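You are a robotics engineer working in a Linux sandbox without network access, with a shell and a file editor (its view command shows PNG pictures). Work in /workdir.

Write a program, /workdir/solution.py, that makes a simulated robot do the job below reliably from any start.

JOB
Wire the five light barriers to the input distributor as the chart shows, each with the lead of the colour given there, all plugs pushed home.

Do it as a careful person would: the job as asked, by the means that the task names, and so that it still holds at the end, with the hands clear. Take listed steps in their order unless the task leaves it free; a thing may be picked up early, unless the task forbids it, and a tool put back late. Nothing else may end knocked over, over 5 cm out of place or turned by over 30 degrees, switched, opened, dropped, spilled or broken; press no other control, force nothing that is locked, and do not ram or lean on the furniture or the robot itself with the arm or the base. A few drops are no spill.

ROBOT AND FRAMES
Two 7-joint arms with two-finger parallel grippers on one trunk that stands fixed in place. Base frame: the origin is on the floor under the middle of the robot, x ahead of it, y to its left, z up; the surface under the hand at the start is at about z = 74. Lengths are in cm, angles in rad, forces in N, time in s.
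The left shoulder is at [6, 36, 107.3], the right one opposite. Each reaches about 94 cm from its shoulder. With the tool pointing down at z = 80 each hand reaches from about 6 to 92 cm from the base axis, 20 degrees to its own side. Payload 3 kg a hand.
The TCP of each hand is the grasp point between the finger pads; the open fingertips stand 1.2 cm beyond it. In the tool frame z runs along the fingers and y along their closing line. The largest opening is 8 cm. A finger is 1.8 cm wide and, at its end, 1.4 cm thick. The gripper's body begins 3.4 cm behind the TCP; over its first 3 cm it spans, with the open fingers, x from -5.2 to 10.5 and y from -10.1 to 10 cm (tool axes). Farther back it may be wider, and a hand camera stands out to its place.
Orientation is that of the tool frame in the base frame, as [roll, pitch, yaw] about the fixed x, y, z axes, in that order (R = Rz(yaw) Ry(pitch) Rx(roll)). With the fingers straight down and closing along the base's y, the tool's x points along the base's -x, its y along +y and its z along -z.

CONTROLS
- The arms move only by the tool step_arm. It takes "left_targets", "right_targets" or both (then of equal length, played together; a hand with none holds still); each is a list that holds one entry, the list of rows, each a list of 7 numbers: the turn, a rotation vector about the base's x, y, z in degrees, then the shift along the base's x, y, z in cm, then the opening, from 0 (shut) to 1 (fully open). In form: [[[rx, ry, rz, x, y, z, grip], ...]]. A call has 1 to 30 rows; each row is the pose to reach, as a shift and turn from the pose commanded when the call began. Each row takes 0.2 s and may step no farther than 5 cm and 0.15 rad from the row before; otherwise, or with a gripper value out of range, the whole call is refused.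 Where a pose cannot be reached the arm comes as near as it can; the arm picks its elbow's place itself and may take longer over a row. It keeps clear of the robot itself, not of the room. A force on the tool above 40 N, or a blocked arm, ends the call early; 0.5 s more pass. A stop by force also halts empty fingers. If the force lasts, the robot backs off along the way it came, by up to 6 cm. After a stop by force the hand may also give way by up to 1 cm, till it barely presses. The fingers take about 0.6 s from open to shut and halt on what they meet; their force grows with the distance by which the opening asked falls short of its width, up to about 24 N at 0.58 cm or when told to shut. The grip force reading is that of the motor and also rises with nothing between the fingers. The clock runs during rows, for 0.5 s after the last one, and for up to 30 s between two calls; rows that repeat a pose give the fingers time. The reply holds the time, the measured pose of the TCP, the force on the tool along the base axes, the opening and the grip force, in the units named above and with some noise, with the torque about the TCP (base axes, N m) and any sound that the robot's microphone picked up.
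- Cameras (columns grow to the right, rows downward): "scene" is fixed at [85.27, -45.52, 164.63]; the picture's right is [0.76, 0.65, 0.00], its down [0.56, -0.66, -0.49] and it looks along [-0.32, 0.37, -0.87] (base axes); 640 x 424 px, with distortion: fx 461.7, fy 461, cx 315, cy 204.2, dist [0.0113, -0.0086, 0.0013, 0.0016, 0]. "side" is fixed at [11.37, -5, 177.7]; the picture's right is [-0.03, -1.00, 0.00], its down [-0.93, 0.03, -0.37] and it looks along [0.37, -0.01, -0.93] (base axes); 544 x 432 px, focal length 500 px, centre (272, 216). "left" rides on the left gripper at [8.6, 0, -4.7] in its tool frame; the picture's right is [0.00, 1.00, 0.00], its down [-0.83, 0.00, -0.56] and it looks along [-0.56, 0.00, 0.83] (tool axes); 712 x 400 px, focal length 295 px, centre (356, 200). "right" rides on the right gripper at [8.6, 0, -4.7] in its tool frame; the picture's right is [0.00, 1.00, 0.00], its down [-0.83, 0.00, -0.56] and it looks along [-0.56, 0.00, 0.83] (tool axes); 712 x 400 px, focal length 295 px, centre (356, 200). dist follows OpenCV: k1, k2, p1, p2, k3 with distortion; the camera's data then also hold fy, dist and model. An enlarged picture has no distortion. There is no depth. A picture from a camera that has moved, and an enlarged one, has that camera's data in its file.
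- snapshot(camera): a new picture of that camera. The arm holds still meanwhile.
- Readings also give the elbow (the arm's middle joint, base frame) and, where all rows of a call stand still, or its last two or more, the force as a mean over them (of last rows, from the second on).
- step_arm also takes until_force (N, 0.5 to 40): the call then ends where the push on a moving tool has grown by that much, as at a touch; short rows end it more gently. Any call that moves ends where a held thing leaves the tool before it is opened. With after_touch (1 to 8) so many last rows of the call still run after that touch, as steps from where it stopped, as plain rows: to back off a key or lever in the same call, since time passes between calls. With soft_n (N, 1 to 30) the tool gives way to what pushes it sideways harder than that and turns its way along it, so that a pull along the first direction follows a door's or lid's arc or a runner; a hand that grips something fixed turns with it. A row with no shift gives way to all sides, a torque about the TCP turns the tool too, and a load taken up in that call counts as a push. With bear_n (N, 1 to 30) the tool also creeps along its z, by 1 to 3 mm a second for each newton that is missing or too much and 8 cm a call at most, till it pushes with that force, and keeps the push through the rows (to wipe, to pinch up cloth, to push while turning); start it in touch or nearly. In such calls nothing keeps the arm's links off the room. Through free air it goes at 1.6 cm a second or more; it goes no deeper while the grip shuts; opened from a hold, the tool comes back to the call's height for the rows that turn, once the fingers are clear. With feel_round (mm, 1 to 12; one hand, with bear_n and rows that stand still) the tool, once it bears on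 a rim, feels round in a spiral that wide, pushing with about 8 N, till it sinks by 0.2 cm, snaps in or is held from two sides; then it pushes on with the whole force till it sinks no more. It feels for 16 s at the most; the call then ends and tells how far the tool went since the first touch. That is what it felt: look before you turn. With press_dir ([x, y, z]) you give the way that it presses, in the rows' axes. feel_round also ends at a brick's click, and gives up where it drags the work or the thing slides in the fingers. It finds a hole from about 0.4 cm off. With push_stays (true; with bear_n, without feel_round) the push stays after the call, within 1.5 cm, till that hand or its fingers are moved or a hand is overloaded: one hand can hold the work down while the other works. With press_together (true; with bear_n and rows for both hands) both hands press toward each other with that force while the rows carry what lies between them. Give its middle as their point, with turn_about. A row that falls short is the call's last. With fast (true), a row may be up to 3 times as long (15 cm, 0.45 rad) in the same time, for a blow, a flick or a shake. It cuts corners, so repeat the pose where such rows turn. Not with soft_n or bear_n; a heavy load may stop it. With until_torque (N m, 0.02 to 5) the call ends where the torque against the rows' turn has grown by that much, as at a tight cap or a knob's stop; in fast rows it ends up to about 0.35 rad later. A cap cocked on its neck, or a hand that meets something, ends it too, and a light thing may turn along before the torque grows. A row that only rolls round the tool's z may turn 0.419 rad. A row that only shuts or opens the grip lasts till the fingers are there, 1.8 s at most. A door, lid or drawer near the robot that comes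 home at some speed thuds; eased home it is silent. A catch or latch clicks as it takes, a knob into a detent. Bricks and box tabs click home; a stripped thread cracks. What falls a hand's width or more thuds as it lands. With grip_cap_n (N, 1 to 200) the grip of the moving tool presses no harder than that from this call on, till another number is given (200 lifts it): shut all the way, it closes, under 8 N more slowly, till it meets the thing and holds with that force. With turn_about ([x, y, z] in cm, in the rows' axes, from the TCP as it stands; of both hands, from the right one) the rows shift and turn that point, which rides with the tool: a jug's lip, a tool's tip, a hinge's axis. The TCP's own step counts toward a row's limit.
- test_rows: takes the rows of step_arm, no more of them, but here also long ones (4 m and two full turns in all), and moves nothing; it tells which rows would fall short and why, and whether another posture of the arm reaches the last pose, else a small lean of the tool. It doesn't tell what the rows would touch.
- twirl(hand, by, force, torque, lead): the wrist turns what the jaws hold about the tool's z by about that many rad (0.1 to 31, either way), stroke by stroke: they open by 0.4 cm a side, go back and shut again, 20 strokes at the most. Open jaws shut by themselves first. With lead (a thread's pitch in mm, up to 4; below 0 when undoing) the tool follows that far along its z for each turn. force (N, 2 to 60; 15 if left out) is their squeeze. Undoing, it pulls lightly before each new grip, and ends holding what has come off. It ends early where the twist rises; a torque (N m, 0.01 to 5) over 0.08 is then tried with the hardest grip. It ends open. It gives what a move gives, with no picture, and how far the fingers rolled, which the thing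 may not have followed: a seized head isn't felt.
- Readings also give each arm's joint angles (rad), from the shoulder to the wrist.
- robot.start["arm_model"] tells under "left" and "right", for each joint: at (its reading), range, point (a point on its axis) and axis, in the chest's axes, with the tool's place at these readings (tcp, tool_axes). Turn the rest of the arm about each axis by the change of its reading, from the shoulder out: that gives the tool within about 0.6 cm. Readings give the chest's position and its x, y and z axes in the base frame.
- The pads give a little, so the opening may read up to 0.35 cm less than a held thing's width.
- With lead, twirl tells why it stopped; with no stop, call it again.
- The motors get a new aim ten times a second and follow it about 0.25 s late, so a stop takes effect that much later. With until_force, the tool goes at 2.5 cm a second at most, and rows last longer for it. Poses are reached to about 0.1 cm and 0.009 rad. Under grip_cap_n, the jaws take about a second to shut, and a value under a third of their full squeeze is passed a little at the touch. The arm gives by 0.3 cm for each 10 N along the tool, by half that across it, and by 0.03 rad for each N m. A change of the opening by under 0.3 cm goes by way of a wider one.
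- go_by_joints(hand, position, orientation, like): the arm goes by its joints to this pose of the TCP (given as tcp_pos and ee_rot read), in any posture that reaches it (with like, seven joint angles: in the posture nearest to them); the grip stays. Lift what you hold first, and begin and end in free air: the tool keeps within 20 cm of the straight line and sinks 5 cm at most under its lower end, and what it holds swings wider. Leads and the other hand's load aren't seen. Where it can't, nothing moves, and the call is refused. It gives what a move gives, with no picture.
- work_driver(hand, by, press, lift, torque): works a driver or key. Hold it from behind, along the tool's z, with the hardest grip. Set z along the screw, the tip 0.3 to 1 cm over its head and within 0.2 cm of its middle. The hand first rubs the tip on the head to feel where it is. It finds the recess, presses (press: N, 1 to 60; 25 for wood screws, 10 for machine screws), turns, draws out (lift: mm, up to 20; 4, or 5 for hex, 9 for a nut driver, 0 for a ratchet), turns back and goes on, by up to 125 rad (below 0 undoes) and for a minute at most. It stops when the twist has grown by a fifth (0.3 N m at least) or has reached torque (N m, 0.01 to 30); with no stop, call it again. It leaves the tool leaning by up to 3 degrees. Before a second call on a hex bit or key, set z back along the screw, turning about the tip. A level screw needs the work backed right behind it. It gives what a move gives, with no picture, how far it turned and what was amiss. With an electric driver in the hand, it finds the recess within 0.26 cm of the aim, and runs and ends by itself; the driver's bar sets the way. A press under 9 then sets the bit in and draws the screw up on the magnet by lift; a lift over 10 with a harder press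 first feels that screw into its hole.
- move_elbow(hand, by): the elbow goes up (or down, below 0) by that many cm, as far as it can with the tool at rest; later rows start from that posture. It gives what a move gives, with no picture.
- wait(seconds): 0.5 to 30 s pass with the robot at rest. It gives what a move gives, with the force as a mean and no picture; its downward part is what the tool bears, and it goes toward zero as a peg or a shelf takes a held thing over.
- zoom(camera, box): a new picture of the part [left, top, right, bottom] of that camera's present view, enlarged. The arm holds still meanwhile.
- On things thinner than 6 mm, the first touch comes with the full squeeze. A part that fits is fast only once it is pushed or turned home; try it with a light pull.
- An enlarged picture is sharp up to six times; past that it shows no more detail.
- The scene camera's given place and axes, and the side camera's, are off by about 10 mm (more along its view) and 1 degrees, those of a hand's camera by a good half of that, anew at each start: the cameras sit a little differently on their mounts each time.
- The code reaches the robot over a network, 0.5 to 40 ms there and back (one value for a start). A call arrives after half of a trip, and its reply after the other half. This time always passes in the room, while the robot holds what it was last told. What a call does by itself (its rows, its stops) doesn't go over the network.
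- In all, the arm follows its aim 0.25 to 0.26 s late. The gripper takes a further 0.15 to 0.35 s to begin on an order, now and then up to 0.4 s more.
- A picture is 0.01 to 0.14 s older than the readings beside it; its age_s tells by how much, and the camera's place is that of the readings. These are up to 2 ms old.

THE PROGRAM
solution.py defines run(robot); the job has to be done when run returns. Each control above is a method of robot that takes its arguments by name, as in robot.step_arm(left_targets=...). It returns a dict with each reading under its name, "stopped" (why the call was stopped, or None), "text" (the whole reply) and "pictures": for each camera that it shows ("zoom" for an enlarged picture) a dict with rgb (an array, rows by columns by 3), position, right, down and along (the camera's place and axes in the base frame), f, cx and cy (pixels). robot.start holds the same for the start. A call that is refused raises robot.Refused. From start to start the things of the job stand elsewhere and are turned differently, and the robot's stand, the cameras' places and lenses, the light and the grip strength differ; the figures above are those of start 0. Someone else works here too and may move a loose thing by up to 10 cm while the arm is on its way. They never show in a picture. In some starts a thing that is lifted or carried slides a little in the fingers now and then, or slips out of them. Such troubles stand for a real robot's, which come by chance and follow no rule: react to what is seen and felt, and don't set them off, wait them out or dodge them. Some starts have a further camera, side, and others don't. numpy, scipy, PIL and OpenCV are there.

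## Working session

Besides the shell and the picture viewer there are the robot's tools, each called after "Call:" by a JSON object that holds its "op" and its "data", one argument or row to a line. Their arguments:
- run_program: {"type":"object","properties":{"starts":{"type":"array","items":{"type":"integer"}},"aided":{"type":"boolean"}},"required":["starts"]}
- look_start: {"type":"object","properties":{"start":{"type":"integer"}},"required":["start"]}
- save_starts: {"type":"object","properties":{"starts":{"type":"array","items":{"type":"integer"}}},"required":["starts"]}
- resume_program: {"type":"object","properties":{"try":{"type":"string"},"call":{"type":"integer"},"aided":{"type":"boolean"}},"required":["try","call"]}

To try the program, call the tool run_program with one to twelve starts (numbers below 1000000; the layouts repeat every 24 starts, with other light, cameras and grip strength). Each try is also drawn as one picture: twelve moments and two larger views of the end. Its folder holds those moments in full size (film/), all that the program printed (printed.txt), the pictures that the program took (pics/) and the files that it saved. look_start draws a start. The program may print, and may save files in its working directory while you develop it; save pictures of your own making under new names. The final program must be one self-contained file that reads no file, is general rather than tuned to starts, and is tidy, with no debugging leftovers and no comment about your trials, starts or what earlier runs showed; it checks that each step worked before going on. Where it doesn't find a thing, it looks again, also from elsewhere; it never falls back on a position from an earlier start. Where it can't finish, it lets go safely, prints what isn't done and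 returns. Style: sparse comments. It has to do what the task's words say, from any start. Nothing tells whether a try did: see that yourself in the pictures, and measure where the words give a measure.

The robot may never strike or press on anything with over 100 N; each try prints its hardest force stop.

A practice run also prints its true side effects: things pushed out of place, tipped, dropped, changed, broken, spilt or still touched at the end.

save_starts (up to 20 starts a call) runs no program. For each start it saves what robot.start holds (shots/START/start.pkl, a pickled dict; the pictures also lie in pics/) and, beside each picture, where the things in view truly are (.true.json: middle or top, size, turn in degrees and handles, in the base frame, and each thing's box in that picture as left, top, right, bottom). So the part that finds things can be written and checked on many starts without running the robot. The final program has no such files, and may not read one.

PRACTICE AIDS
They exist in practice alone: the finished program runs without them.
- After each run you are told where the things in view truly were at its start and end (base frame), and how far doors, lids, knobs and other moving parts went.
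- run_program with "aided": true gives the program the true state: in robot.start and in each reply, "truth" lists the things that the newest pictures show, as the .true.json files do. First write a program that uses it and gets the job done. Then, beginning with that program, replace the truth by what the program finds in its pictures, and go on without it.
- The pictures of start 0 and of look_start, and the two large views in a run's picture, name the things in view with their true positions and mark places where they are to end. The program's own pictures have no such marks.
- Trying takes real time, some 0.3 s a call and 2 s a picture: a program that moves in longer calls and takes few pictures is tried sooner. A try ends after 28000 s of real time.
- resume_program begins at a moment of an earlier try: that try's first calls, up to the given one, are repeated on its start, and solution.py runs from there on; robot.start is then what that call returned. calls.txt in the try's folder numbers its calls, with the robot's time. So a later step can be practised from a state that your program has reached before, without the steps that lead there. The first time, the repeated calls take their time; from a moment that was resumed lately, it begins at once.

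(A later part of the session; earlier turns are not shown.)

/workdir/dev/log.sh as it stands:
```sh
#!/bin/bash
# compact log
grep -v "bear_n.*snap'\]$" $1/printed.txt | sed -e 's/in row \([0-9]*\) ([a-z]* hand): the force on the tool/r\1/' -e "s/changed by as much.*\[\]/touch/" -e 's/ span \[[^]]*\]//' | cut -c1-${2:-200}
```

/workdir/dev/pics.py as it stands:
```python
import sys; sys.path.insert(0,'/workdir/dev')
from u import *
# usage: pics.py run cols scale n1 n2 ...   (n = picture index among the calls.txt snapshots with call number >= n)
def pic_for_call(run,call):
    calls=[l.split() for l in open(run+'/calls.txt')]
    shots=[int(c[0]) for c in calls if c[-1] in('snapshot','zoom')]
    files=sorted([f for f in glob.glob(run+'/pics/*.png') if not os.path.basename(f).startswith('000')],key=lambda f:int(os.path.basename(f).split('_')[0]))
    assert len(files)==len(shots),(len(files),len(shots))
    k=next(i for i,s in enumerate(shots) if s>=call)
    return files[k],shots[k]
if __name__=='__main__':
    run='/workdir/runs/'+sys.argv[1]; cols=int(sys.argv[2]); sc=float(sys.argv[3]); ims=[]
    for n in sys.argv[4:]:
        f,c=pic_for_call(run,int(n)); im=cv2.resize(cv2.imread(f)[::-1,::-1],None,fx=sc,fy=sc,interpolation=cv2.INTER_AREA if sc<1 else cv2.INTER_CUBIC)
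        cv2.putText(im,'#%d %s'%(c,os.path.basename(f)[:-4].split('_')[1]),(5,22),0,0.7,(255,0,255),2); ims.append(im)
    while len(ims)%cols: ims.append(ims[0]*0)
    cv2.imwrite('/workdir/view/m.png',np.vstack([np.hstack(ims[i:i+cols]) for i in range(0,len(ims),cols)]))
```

Call:
{"op": "resume_program", "data": {
  "try": "runs/015_start24",
  "call": 51
}}

```text
start 24: the program ran to its end; ended at 82 s after 10 calls; force stops 0; side effects: none; picture: runs/016_start24/film.png
truly, at the start (base frame, cm): yellow lead middle [49.6, -2.3, 74.4]; yellow plug middle [49.5, 24.9, 74.7], turned 3.0 degrees; yellow plug middle [48.2, -29.6, 74.7], turned -178.0 degrees; green lead middle [60.8, -14.4, 74.3]; green plug middle [59.2, 13.2, 74.7], turned -3.0 degrees; green plug middle [63.3, -41.9, 74.7], turned -178.0 degrees; blue lead middle [40.1, -14.9, 74.3]; blue plug middle [39.7, 12.7, 74.7], turned 0.0 degrees; blue plug middle [40.2, -42.6, 74.7], turned -180.0 degrees; red lead middle [62.6, 4.7, 74.3]; red plug middle [62.8, 32.4, 74.7], turned 179.0 degrees; red plug middle [62.5, -22.9, 74.7], turned -3.0 degrees; black lead middle [50.2, -8.5, 74.3]; black plug middle [45.5, 18.7, 74.7], turned 9.0 degrees; black plug middle [53.8, -35.8, 74.7], turned -171.0 degrees; wiring chart middle [86.1, -2.7, 87.3], turned -91.0 degrees
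truly, at the end (base frame, cm): yellow lead middle [49.5, -2.3, 74.4]; yellow plug middle [49.5, 24.9, 74.7], turned 3.0 degrees; yellow plug middle [48.2, -29.7, 74.7], turned -177.0 degrees; green lead middle [37.8, -18.1, 74.2]; green plug middle [53.4, -0.9, 74.8], turned 128.0 degrees; green plug middle [44.9, -38.4, 74.7], turned 36.0 degrees; blue lead middle [40.1, -14.9, 74.3]; blue plug middle [39.7, 12.7, 74.7], turned 0.0 degrees; blue plug middle [40.2, -42.6, 74.7], turned -180.0 degrees; red lead middle [62.6, 4.7, 74.3]; red plug middle [62.8, 32.4, 74.7], turned 179.0 degrees; red plug middle [62.5, -22.9, 74.8], turned -3.0 degrees; black lead middle [50.2, -8.5, 74.3]; black plug middle [45.5, 18.7, 74.7], turned 9.0 degrees; black plug middle [53.8, -35.9, 74.7], turned -171.0 degrees; wiring chart middle [86.1, -2.7, 87.3], turned -91.0 degrees
start 65.0 [ 0.52 -0.12 -0.57  2.79 -0.16  0.46  1.66] [10.89, -38.32, 139.62] [44.01, -36.73, 87.98] [-3.142, 0.004, 1.578] 2.63 None []
tidy [-0.05 -0.12  0.    2.79  0.    0.46  1.52] 66.7 [-0.05 -0.1   0.03  2.79 -0.01  0.45  1.55] [11.07, -36.02, 139.55] [44.02, -36.75, 87.97] [3.138, 0.005, 1.576] 2.63 None []
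tidy [-0.02 -0.1   0.    2.79  0.    0.45  1.55] 67.5 [-0.05 -0.1   0.03  2.79 -0.01  0.45  1.55] [11.0, -35.96, 139.47] [44.02, -36.73, 87.98] [3.138, 0.007, 1.576] 2.63 None []
survey 70.6 [ 0.32 -0.47 -0.07  2.52 -0.04  1.07  0.26] [-0.5, -38.71, 138.88] [44.96, -26.7, 108.0] [3.14, 0.011, -3.138] 2.63 None []
tidy [ 0.24 -0.47  0.    2.52  0.    1.07  0.25] 71.5 [ 0.23 -0.46  0.    2.52  0.    1.07  0.23] [-0.58, -37.39, 139.29] [44.95, -26.67, 108.01] [3.14, 0.01, -3.142] 2.63 None []
park 72.8 [ 0.12 -0.63 -0.14  2.69 -0.08  1.06  0.05] [-5.68, -38.56, 137.66] [40.96, -36.64, 105.95] [3.136, 0.01, -3.14] 2.63 None []
hover 76.2 [ 0.05  0.34 -0.06  2.23  0.02  0.57  1.55] [24.39, -35.49, 134.33] [60.94, -36.73, 86.05] [3.138, 0.01, 1.571] 2.63 None []
elbow 77.0 [ 0.05  0.34 -0.06  2.23  0.02  0.57  1.55] [24.39, -35.49, 134.33] [60.91, -36.68, 86.02] [3.138, 0.011, 1.574] 2.63 None []
tidy [-0.01  0.34  0.    2.23  0.    0.57  1.56] 77.8 [ 0.    0.34 -0.01  2.23 -0.01  0.57  1.57] [24.11, -36.28, 134.44] [60.93, -36.62, 86.02] [3.138, 0.011, 1.574] 2.63 None []
over 81.0 [ 0.03  0.43  0.3   2.11 -0.22  0.62  0.48] [25.99, -33.08, 132.71] [60.88, -16.6, 86.01] [-3.141, 0.011, -3.136] 2.63 None []
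tidy [0.34 0.43 0.   2.11 0.   0.62 0.3 ] 82.3 [ 0.36  0.41 -0.02  2.1   0.    0.62  0.34] [25.1, -29.19, 132.9] [60.9, -16.59, 85.99] [-3.138, 0.005, -3.14] 2.63 None []
```

```bash
cd /workdir; python3 dev/pics.py 014_start24 2 0.9 73 74 191 192 214 215 237 238
```

```text
(no output)
```

View /workdir/view/m.png

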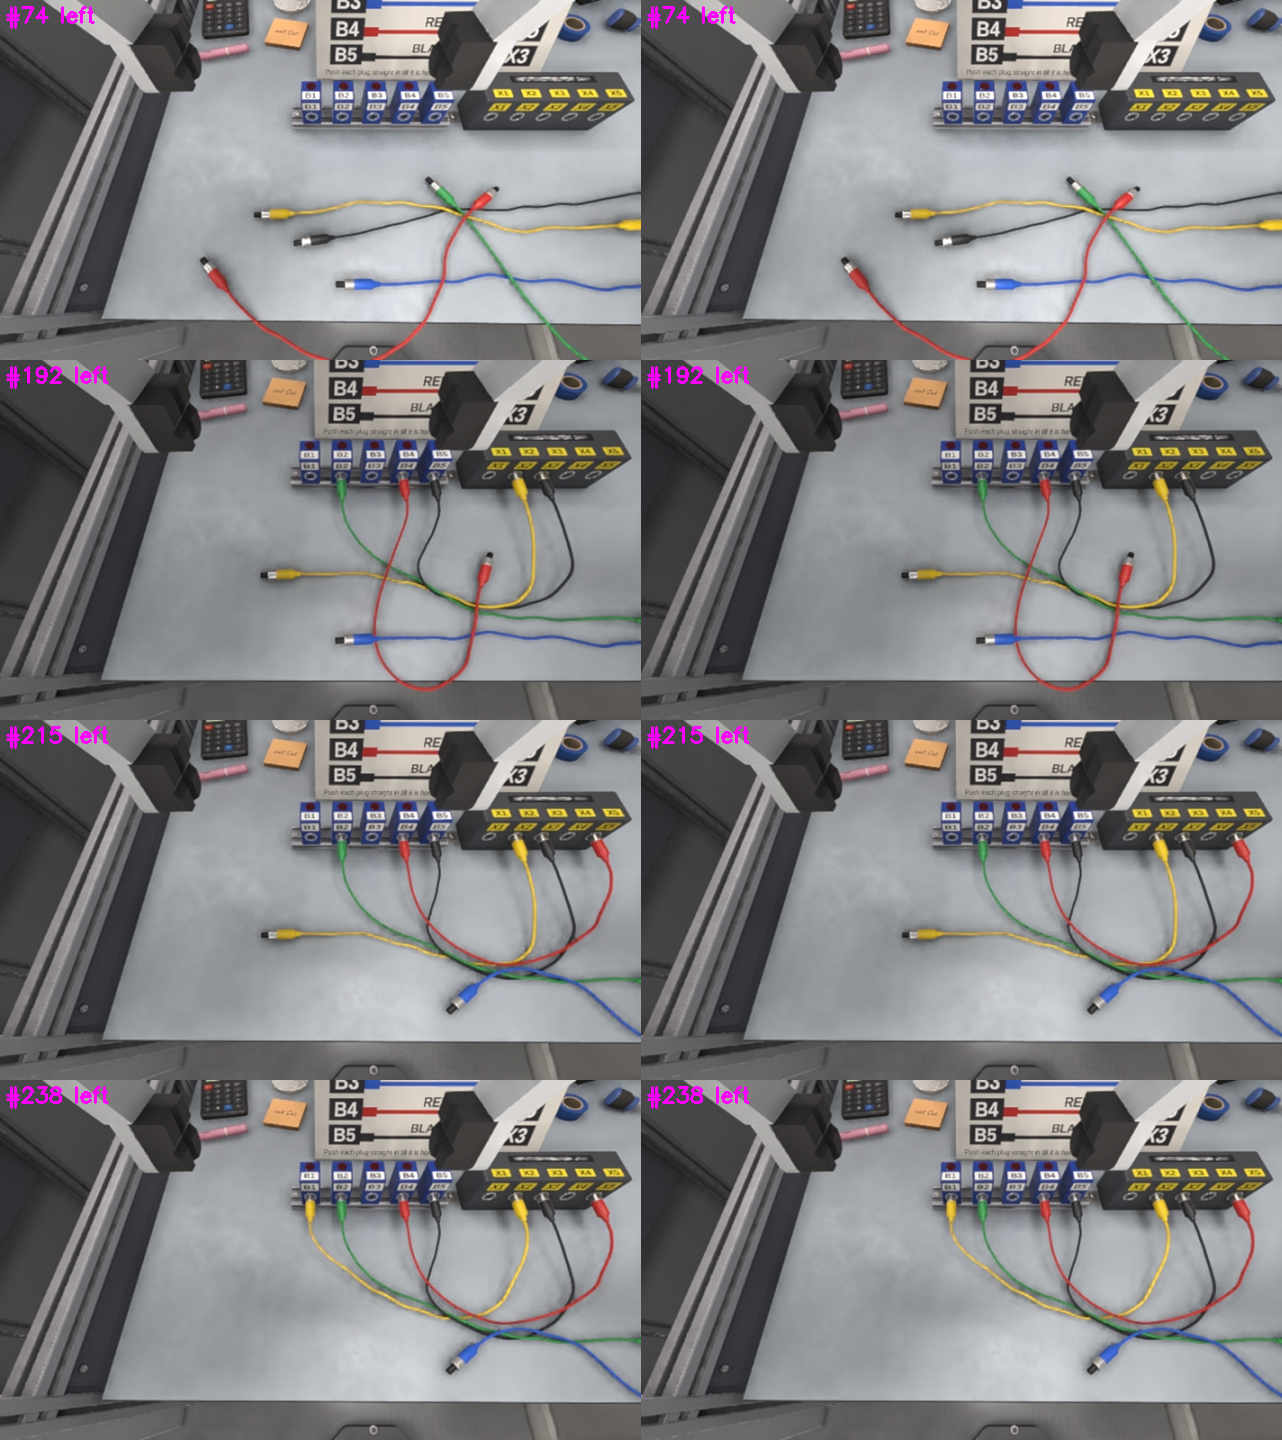

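```bash
cd /workdir; dev/log.sh runs/014_start31 190 | head -62
```

```text
SURVEY #33 t=27 bla(-19,19,78|0.71) bla(-20,-34,-89|0.58) blu(-11,-20,-67|0.83) blu(-25,32,101|0.79) gre(-17,-31,-109|0.82) gre(-5,21,72|0.77) red(-7,-39,-93|0.81) red(-2,14,76|0.78) yel(-18
   close #36 (-6.9 -39.0 0.8) from (-7.1 -38.2 19.1)
STEP 1.4 red/right/tow  (-6.8 -39.0 0.8) s2.7 k0 p0 r0 d0.68 c0.7 tow (-16.3 -15.8 36.0)>(-27.0 -38.0 36.0) rest (-11.8 -6.4 0.8)
SURVEY #57 t=77 bla(-19,19,78|0.68) bla(-20,-34,-90|0.54) blu(-25,32,101|0.82) blu(-11,-20,-67|0.80) gre(-6,21,73|0.70) gre(-18,-30,-106|0.57) red(-13,-2,31|0.75) red(-15,-39,-62|0.73) yel(-
   close #60 (-11.1 -9.5 0.2) from (-17.2 -9.7 21.1)
   close #63 (-11.3 -2.3 0.2) from (-11.4 -2.4 21.1)
STEP 7.2 green/left/cable  (-11.3 -2.3 0.2) s0.0 k180 p0 r0 d1.03 c0.4 tow (-18.2 8.9 4.0)>(-27.0 -0.0 4.0) rest (-13.2 13.9 0.8)
SURVEY #84 t=128 bla(-19,19,78|0.66) bla(-20,-34,-87|0.58) blu(-24,32,102|0.81) blu(-12,-20,-55|0.81) gre(-12,-26,-82|0.76) gre(-17,17,31|0.75) red(-15,-1,28|0.78) red(-15,-39,-62|0.75) yel(
   close #87 (-19.9 -34.0 0.8) from (-20.0 -34.3 19.0)
STEP 18.1 black/right/seat X3 (-19.9 -34.0 0.8) s3.7 k0 p0 r0 d0.96 c1.4
   truth before err 0.13 0.01 0.13 tilt 94 w 1.35
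   push #103 True off [-0.16 -0.07 -0.04] w 1.35 pitch 0.0
SURVEY #108 t=168 bla(-20,20,84|0.70) blu(-25,32,102|0.81) blu(-12,-20,-55|0.81) gre(-17,17,29|0.76) gre(-12,-26,-77|0.67) red(-13,-31,-79|0.81) red(-15,-1,2|0.76) yel(-18,-20,-89|0.83) yel(
   close #111 (-19.6 19.6 0.8) from (-19.5 19.5 21.1)
STEP 19.4 black/left/seat B5 (-19.5 19.6 0.8) s3.7 k0 p0 r0 d0.96 c1.4
   truth before err 0.19 0.03 0.01 tilt 90 w 1.34
   push #130 True off [-0.08  0.03  0.09] w 1.34 pitch 0.0
SURVEY #135 t=223 blu(-12,-20,-56|0.81) blu(-25,32,102|0.81) gre(-12,-27,-74|0.79) gre(-10,24,55|0.69) red(-13,-30,-81|0.82) red(-9,-1,-13|0.74) yel(-18,-20,-90|0.84) yel(-17,33,88|0.79) 
   close #138 (-27.2 0.6 0.2) from (-27.0 0.5 21.2)
   close #141 (-9.6 24.2 0.8) from (-9.6 24.0 21.1)
STEP 13.8 green/left/seat B2 (-9.6 24.3 0.8) s3.7 k-10 p-5 r0 d0.68 c0.6
   truth before err 0.12 -0.05 0.10 tilt 91 w 1.38
   push #159 True off [0.01 0.01 0.  ] w 1.38 pitch -5.0
SURVEY #164 t=281 blu(-12,-20,-62|0.81) blu(-25,32,101|0.80) gre(-13,-26,-74|0.69) red(-13,-30,-78|0.80) red(-9,-0,-19|0.73) yel(-18,-20,-90|0.84) yel(-17,33,88|0.79) 
   close #167 (-13.1 -30.3 0.8) from (-13.3 -30.5 18.9)
   close #170 (-26.4 1.2 0.2) from (-26.3 1.1 21.1)
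   close #173 (-8.9 -0.3 0.8) from (-12.0 -0.5 21.2)
STEP 12.9 red/left/seat B4 (-8.9 -0.3 0.8) s3.4 k-10 p-9 r0 d0.68 c1.1
   truth before err 0.12 -0.02 -0.02 tilt 90 w 1.37
   push #192 True off [-0.05  0.03  0.08] w 1.37 pitch -9.0
SURVEY #197 t=349 blu(-25,32,102|0.82) blu(-12,-20,-62|0.81) gre(-15,-18,-75|0.84) red(-13,-29,-82|0.77) yel(-18,-20,-89|0.84) yel(-17,33,89|0.78) 
   close #200 (-16.8 33.1 0.8) from (-16.7 33.0 21.1)
STEP 17.6 yellow/left/seat B1 (-16.8 33.1 0.8) s3.7 k0 p0 r0 d0.68 c0.0
   truth before err 0.08 0.00 0.03 tilt 90 w 1.38
   push #219 True off [0.06 0.02 0.01] w 1.36 pitch 0.0
SURVEY #224 t=403 blu(-25,32,102|0.81) blu(-12,-20,-61|0.80) gre(-15,-18,-74|0.86) red(-13,-29,-82|0.77) yel(-18,-19,-91|0.84) 
   close #227 (-18.5 -19.0 0.8) from (-18.7 -19.2 19.1)
   close #230 (-24.7 31.5 0.8) from (-24.7 31.5 21.2)
STEP 23.2 blue/left/tow  (-24.8 31.6 0.8) s4.3 k0 p0 r0 d0.68 c0.4 tow (-18.9 22.3 20.0)>(-21.0 36.0 20.0) rest (-14.3 -7.8 0.8)
SURVEY #251 t=465 blu(-16,-11,-58|0.83) blu(-16,39,104|0.76) gre(-16,-14,-74|0.82) red(-14,-29,-82|0.77) yel(-18,-19,-91|0.84) 
   close #254 (-27.5 4.4 0.2) from (-27.6 4.2 19.1)
STEP 25.1 green/right/cable  (-27.2 3.9 0.2) s0.0 k0 p0 r0 d1.03 c0.2 tow (-21.3 -1.8 8.0)>(-25.5 8.0 8.0) rest (-19.4 -6.2 0.8)
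SURVEY #281 t=519 blu(-16,39,103|0.82) blu(-15,-11,-59|0.73) red(-14,-30,-82|0.83) yel(-19,-19,-91|0.86) MISSING ['green']
   close #284 (-13.6 -29.5 0.8) from (-13.7 -29.8 19.0)
STEP 17.2 red/right/seat X5 (-13.5 -29.5 0.8) s3.7 k0 p0 r0 d0.68 c0.0
   truth before err 0.09 -0.02 -0.04 tilt 90 w 1.37
   push #302 True off [-0.07 -0.17  0.18] w 1.37 pitch 0.0
SURVEY #313 t=582 blu(-16,39,103|0.82) blu(-15,-11,-56|0.72) yel(-18,-19,-91|0.85) MISSING ['green']
   close #316 (-18.5 -18.9 0.8) from (-18.7 -19.1 19.1)
   close #319 (-28.2 10.5 0.2) from (-28.1 10.4 21.0)
STEP 16.2 green/left/cable  (-29.0 9.7 0.2) s0.0 k0 p0 r0 d1.03 c0.3 tow (-26.4 1.4 4.0)>(-13.5 20.0 4.0) rest (-24.5 4.1 0.8)
   #326 l [] [45.77, 6.59, 75.23] [-0.1, -1.2, 1.9] 0.26 r1 passed its limit at 40  []
   #336 l ['until_force'] [61.67, 20.28, 75.92] [-1.1, 1.4, 1.9] 0.32 r11 touch
   lower #337 left 0.36
SURVEY #342 t=650 blu(-16,39,100|0.77) blu(-15,-12,-60|0.69) gre(-16,1,-76|0.71) yel(-18,-19,-90|0.83) 
   close #345 (-15.7 1.4 0.8) from (-15.9 1.2 19.0)
STEP 20.9 green/right/seat X4 (-15.4 1.6 0.8) s3.0 k32 p0 r0 d0.68 c1.9
   truth before err 0.12 -0.04 -0.04 tilt 91 w 1.38
   push #364 True off [-0.13 -0.09  0.11] w 1.38 pitch 0.0
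SURVEY #369 t=701 blu(-16,39,100|0.78) blu(-15,-12,-58|0.76) yel(-18,-19,-90|0.84) 
   close #372 (-16.2 39.3 0.8) from (-16.3 34.8 21.2)
STEP 12.1 blue/left/tow  (-16.2 39.3 0.8) s3.5 k0 p0 r0 d0.68 c0.1 tow (-23.8 30.2 20.0)>(-25.5 38.0 20.0) rest (-15.9 -6.1 0.8)
```

```bash
cd /workdir; python3 - <<'E'
import sys; sys.path.insert(0,'dev')
from pics import *
run='runs/014_start31'; ims=[]
for n in (32,56,83,134,223,280,368,424):
    f,c=pic_for_call(run,n); a=cv2.imread(f)[::-1,::-1]
    f,c=pic_for_call(run,n+1); b=cv2.imread(f)[::-1,::-1]
    im=np.hstack([a[60:,120:480],b[60:,260:600]]).copy(); cv2.putText(im,'#%d'%c,(5,22),0,0.7,(255,0,255),2); ims.append(im)
cv2.imwrite('view/m.png',np.vstack([np.hstack(ims[i:i+2]) for i in range(0,8,2)]))
E
```

```text
(no output)
```

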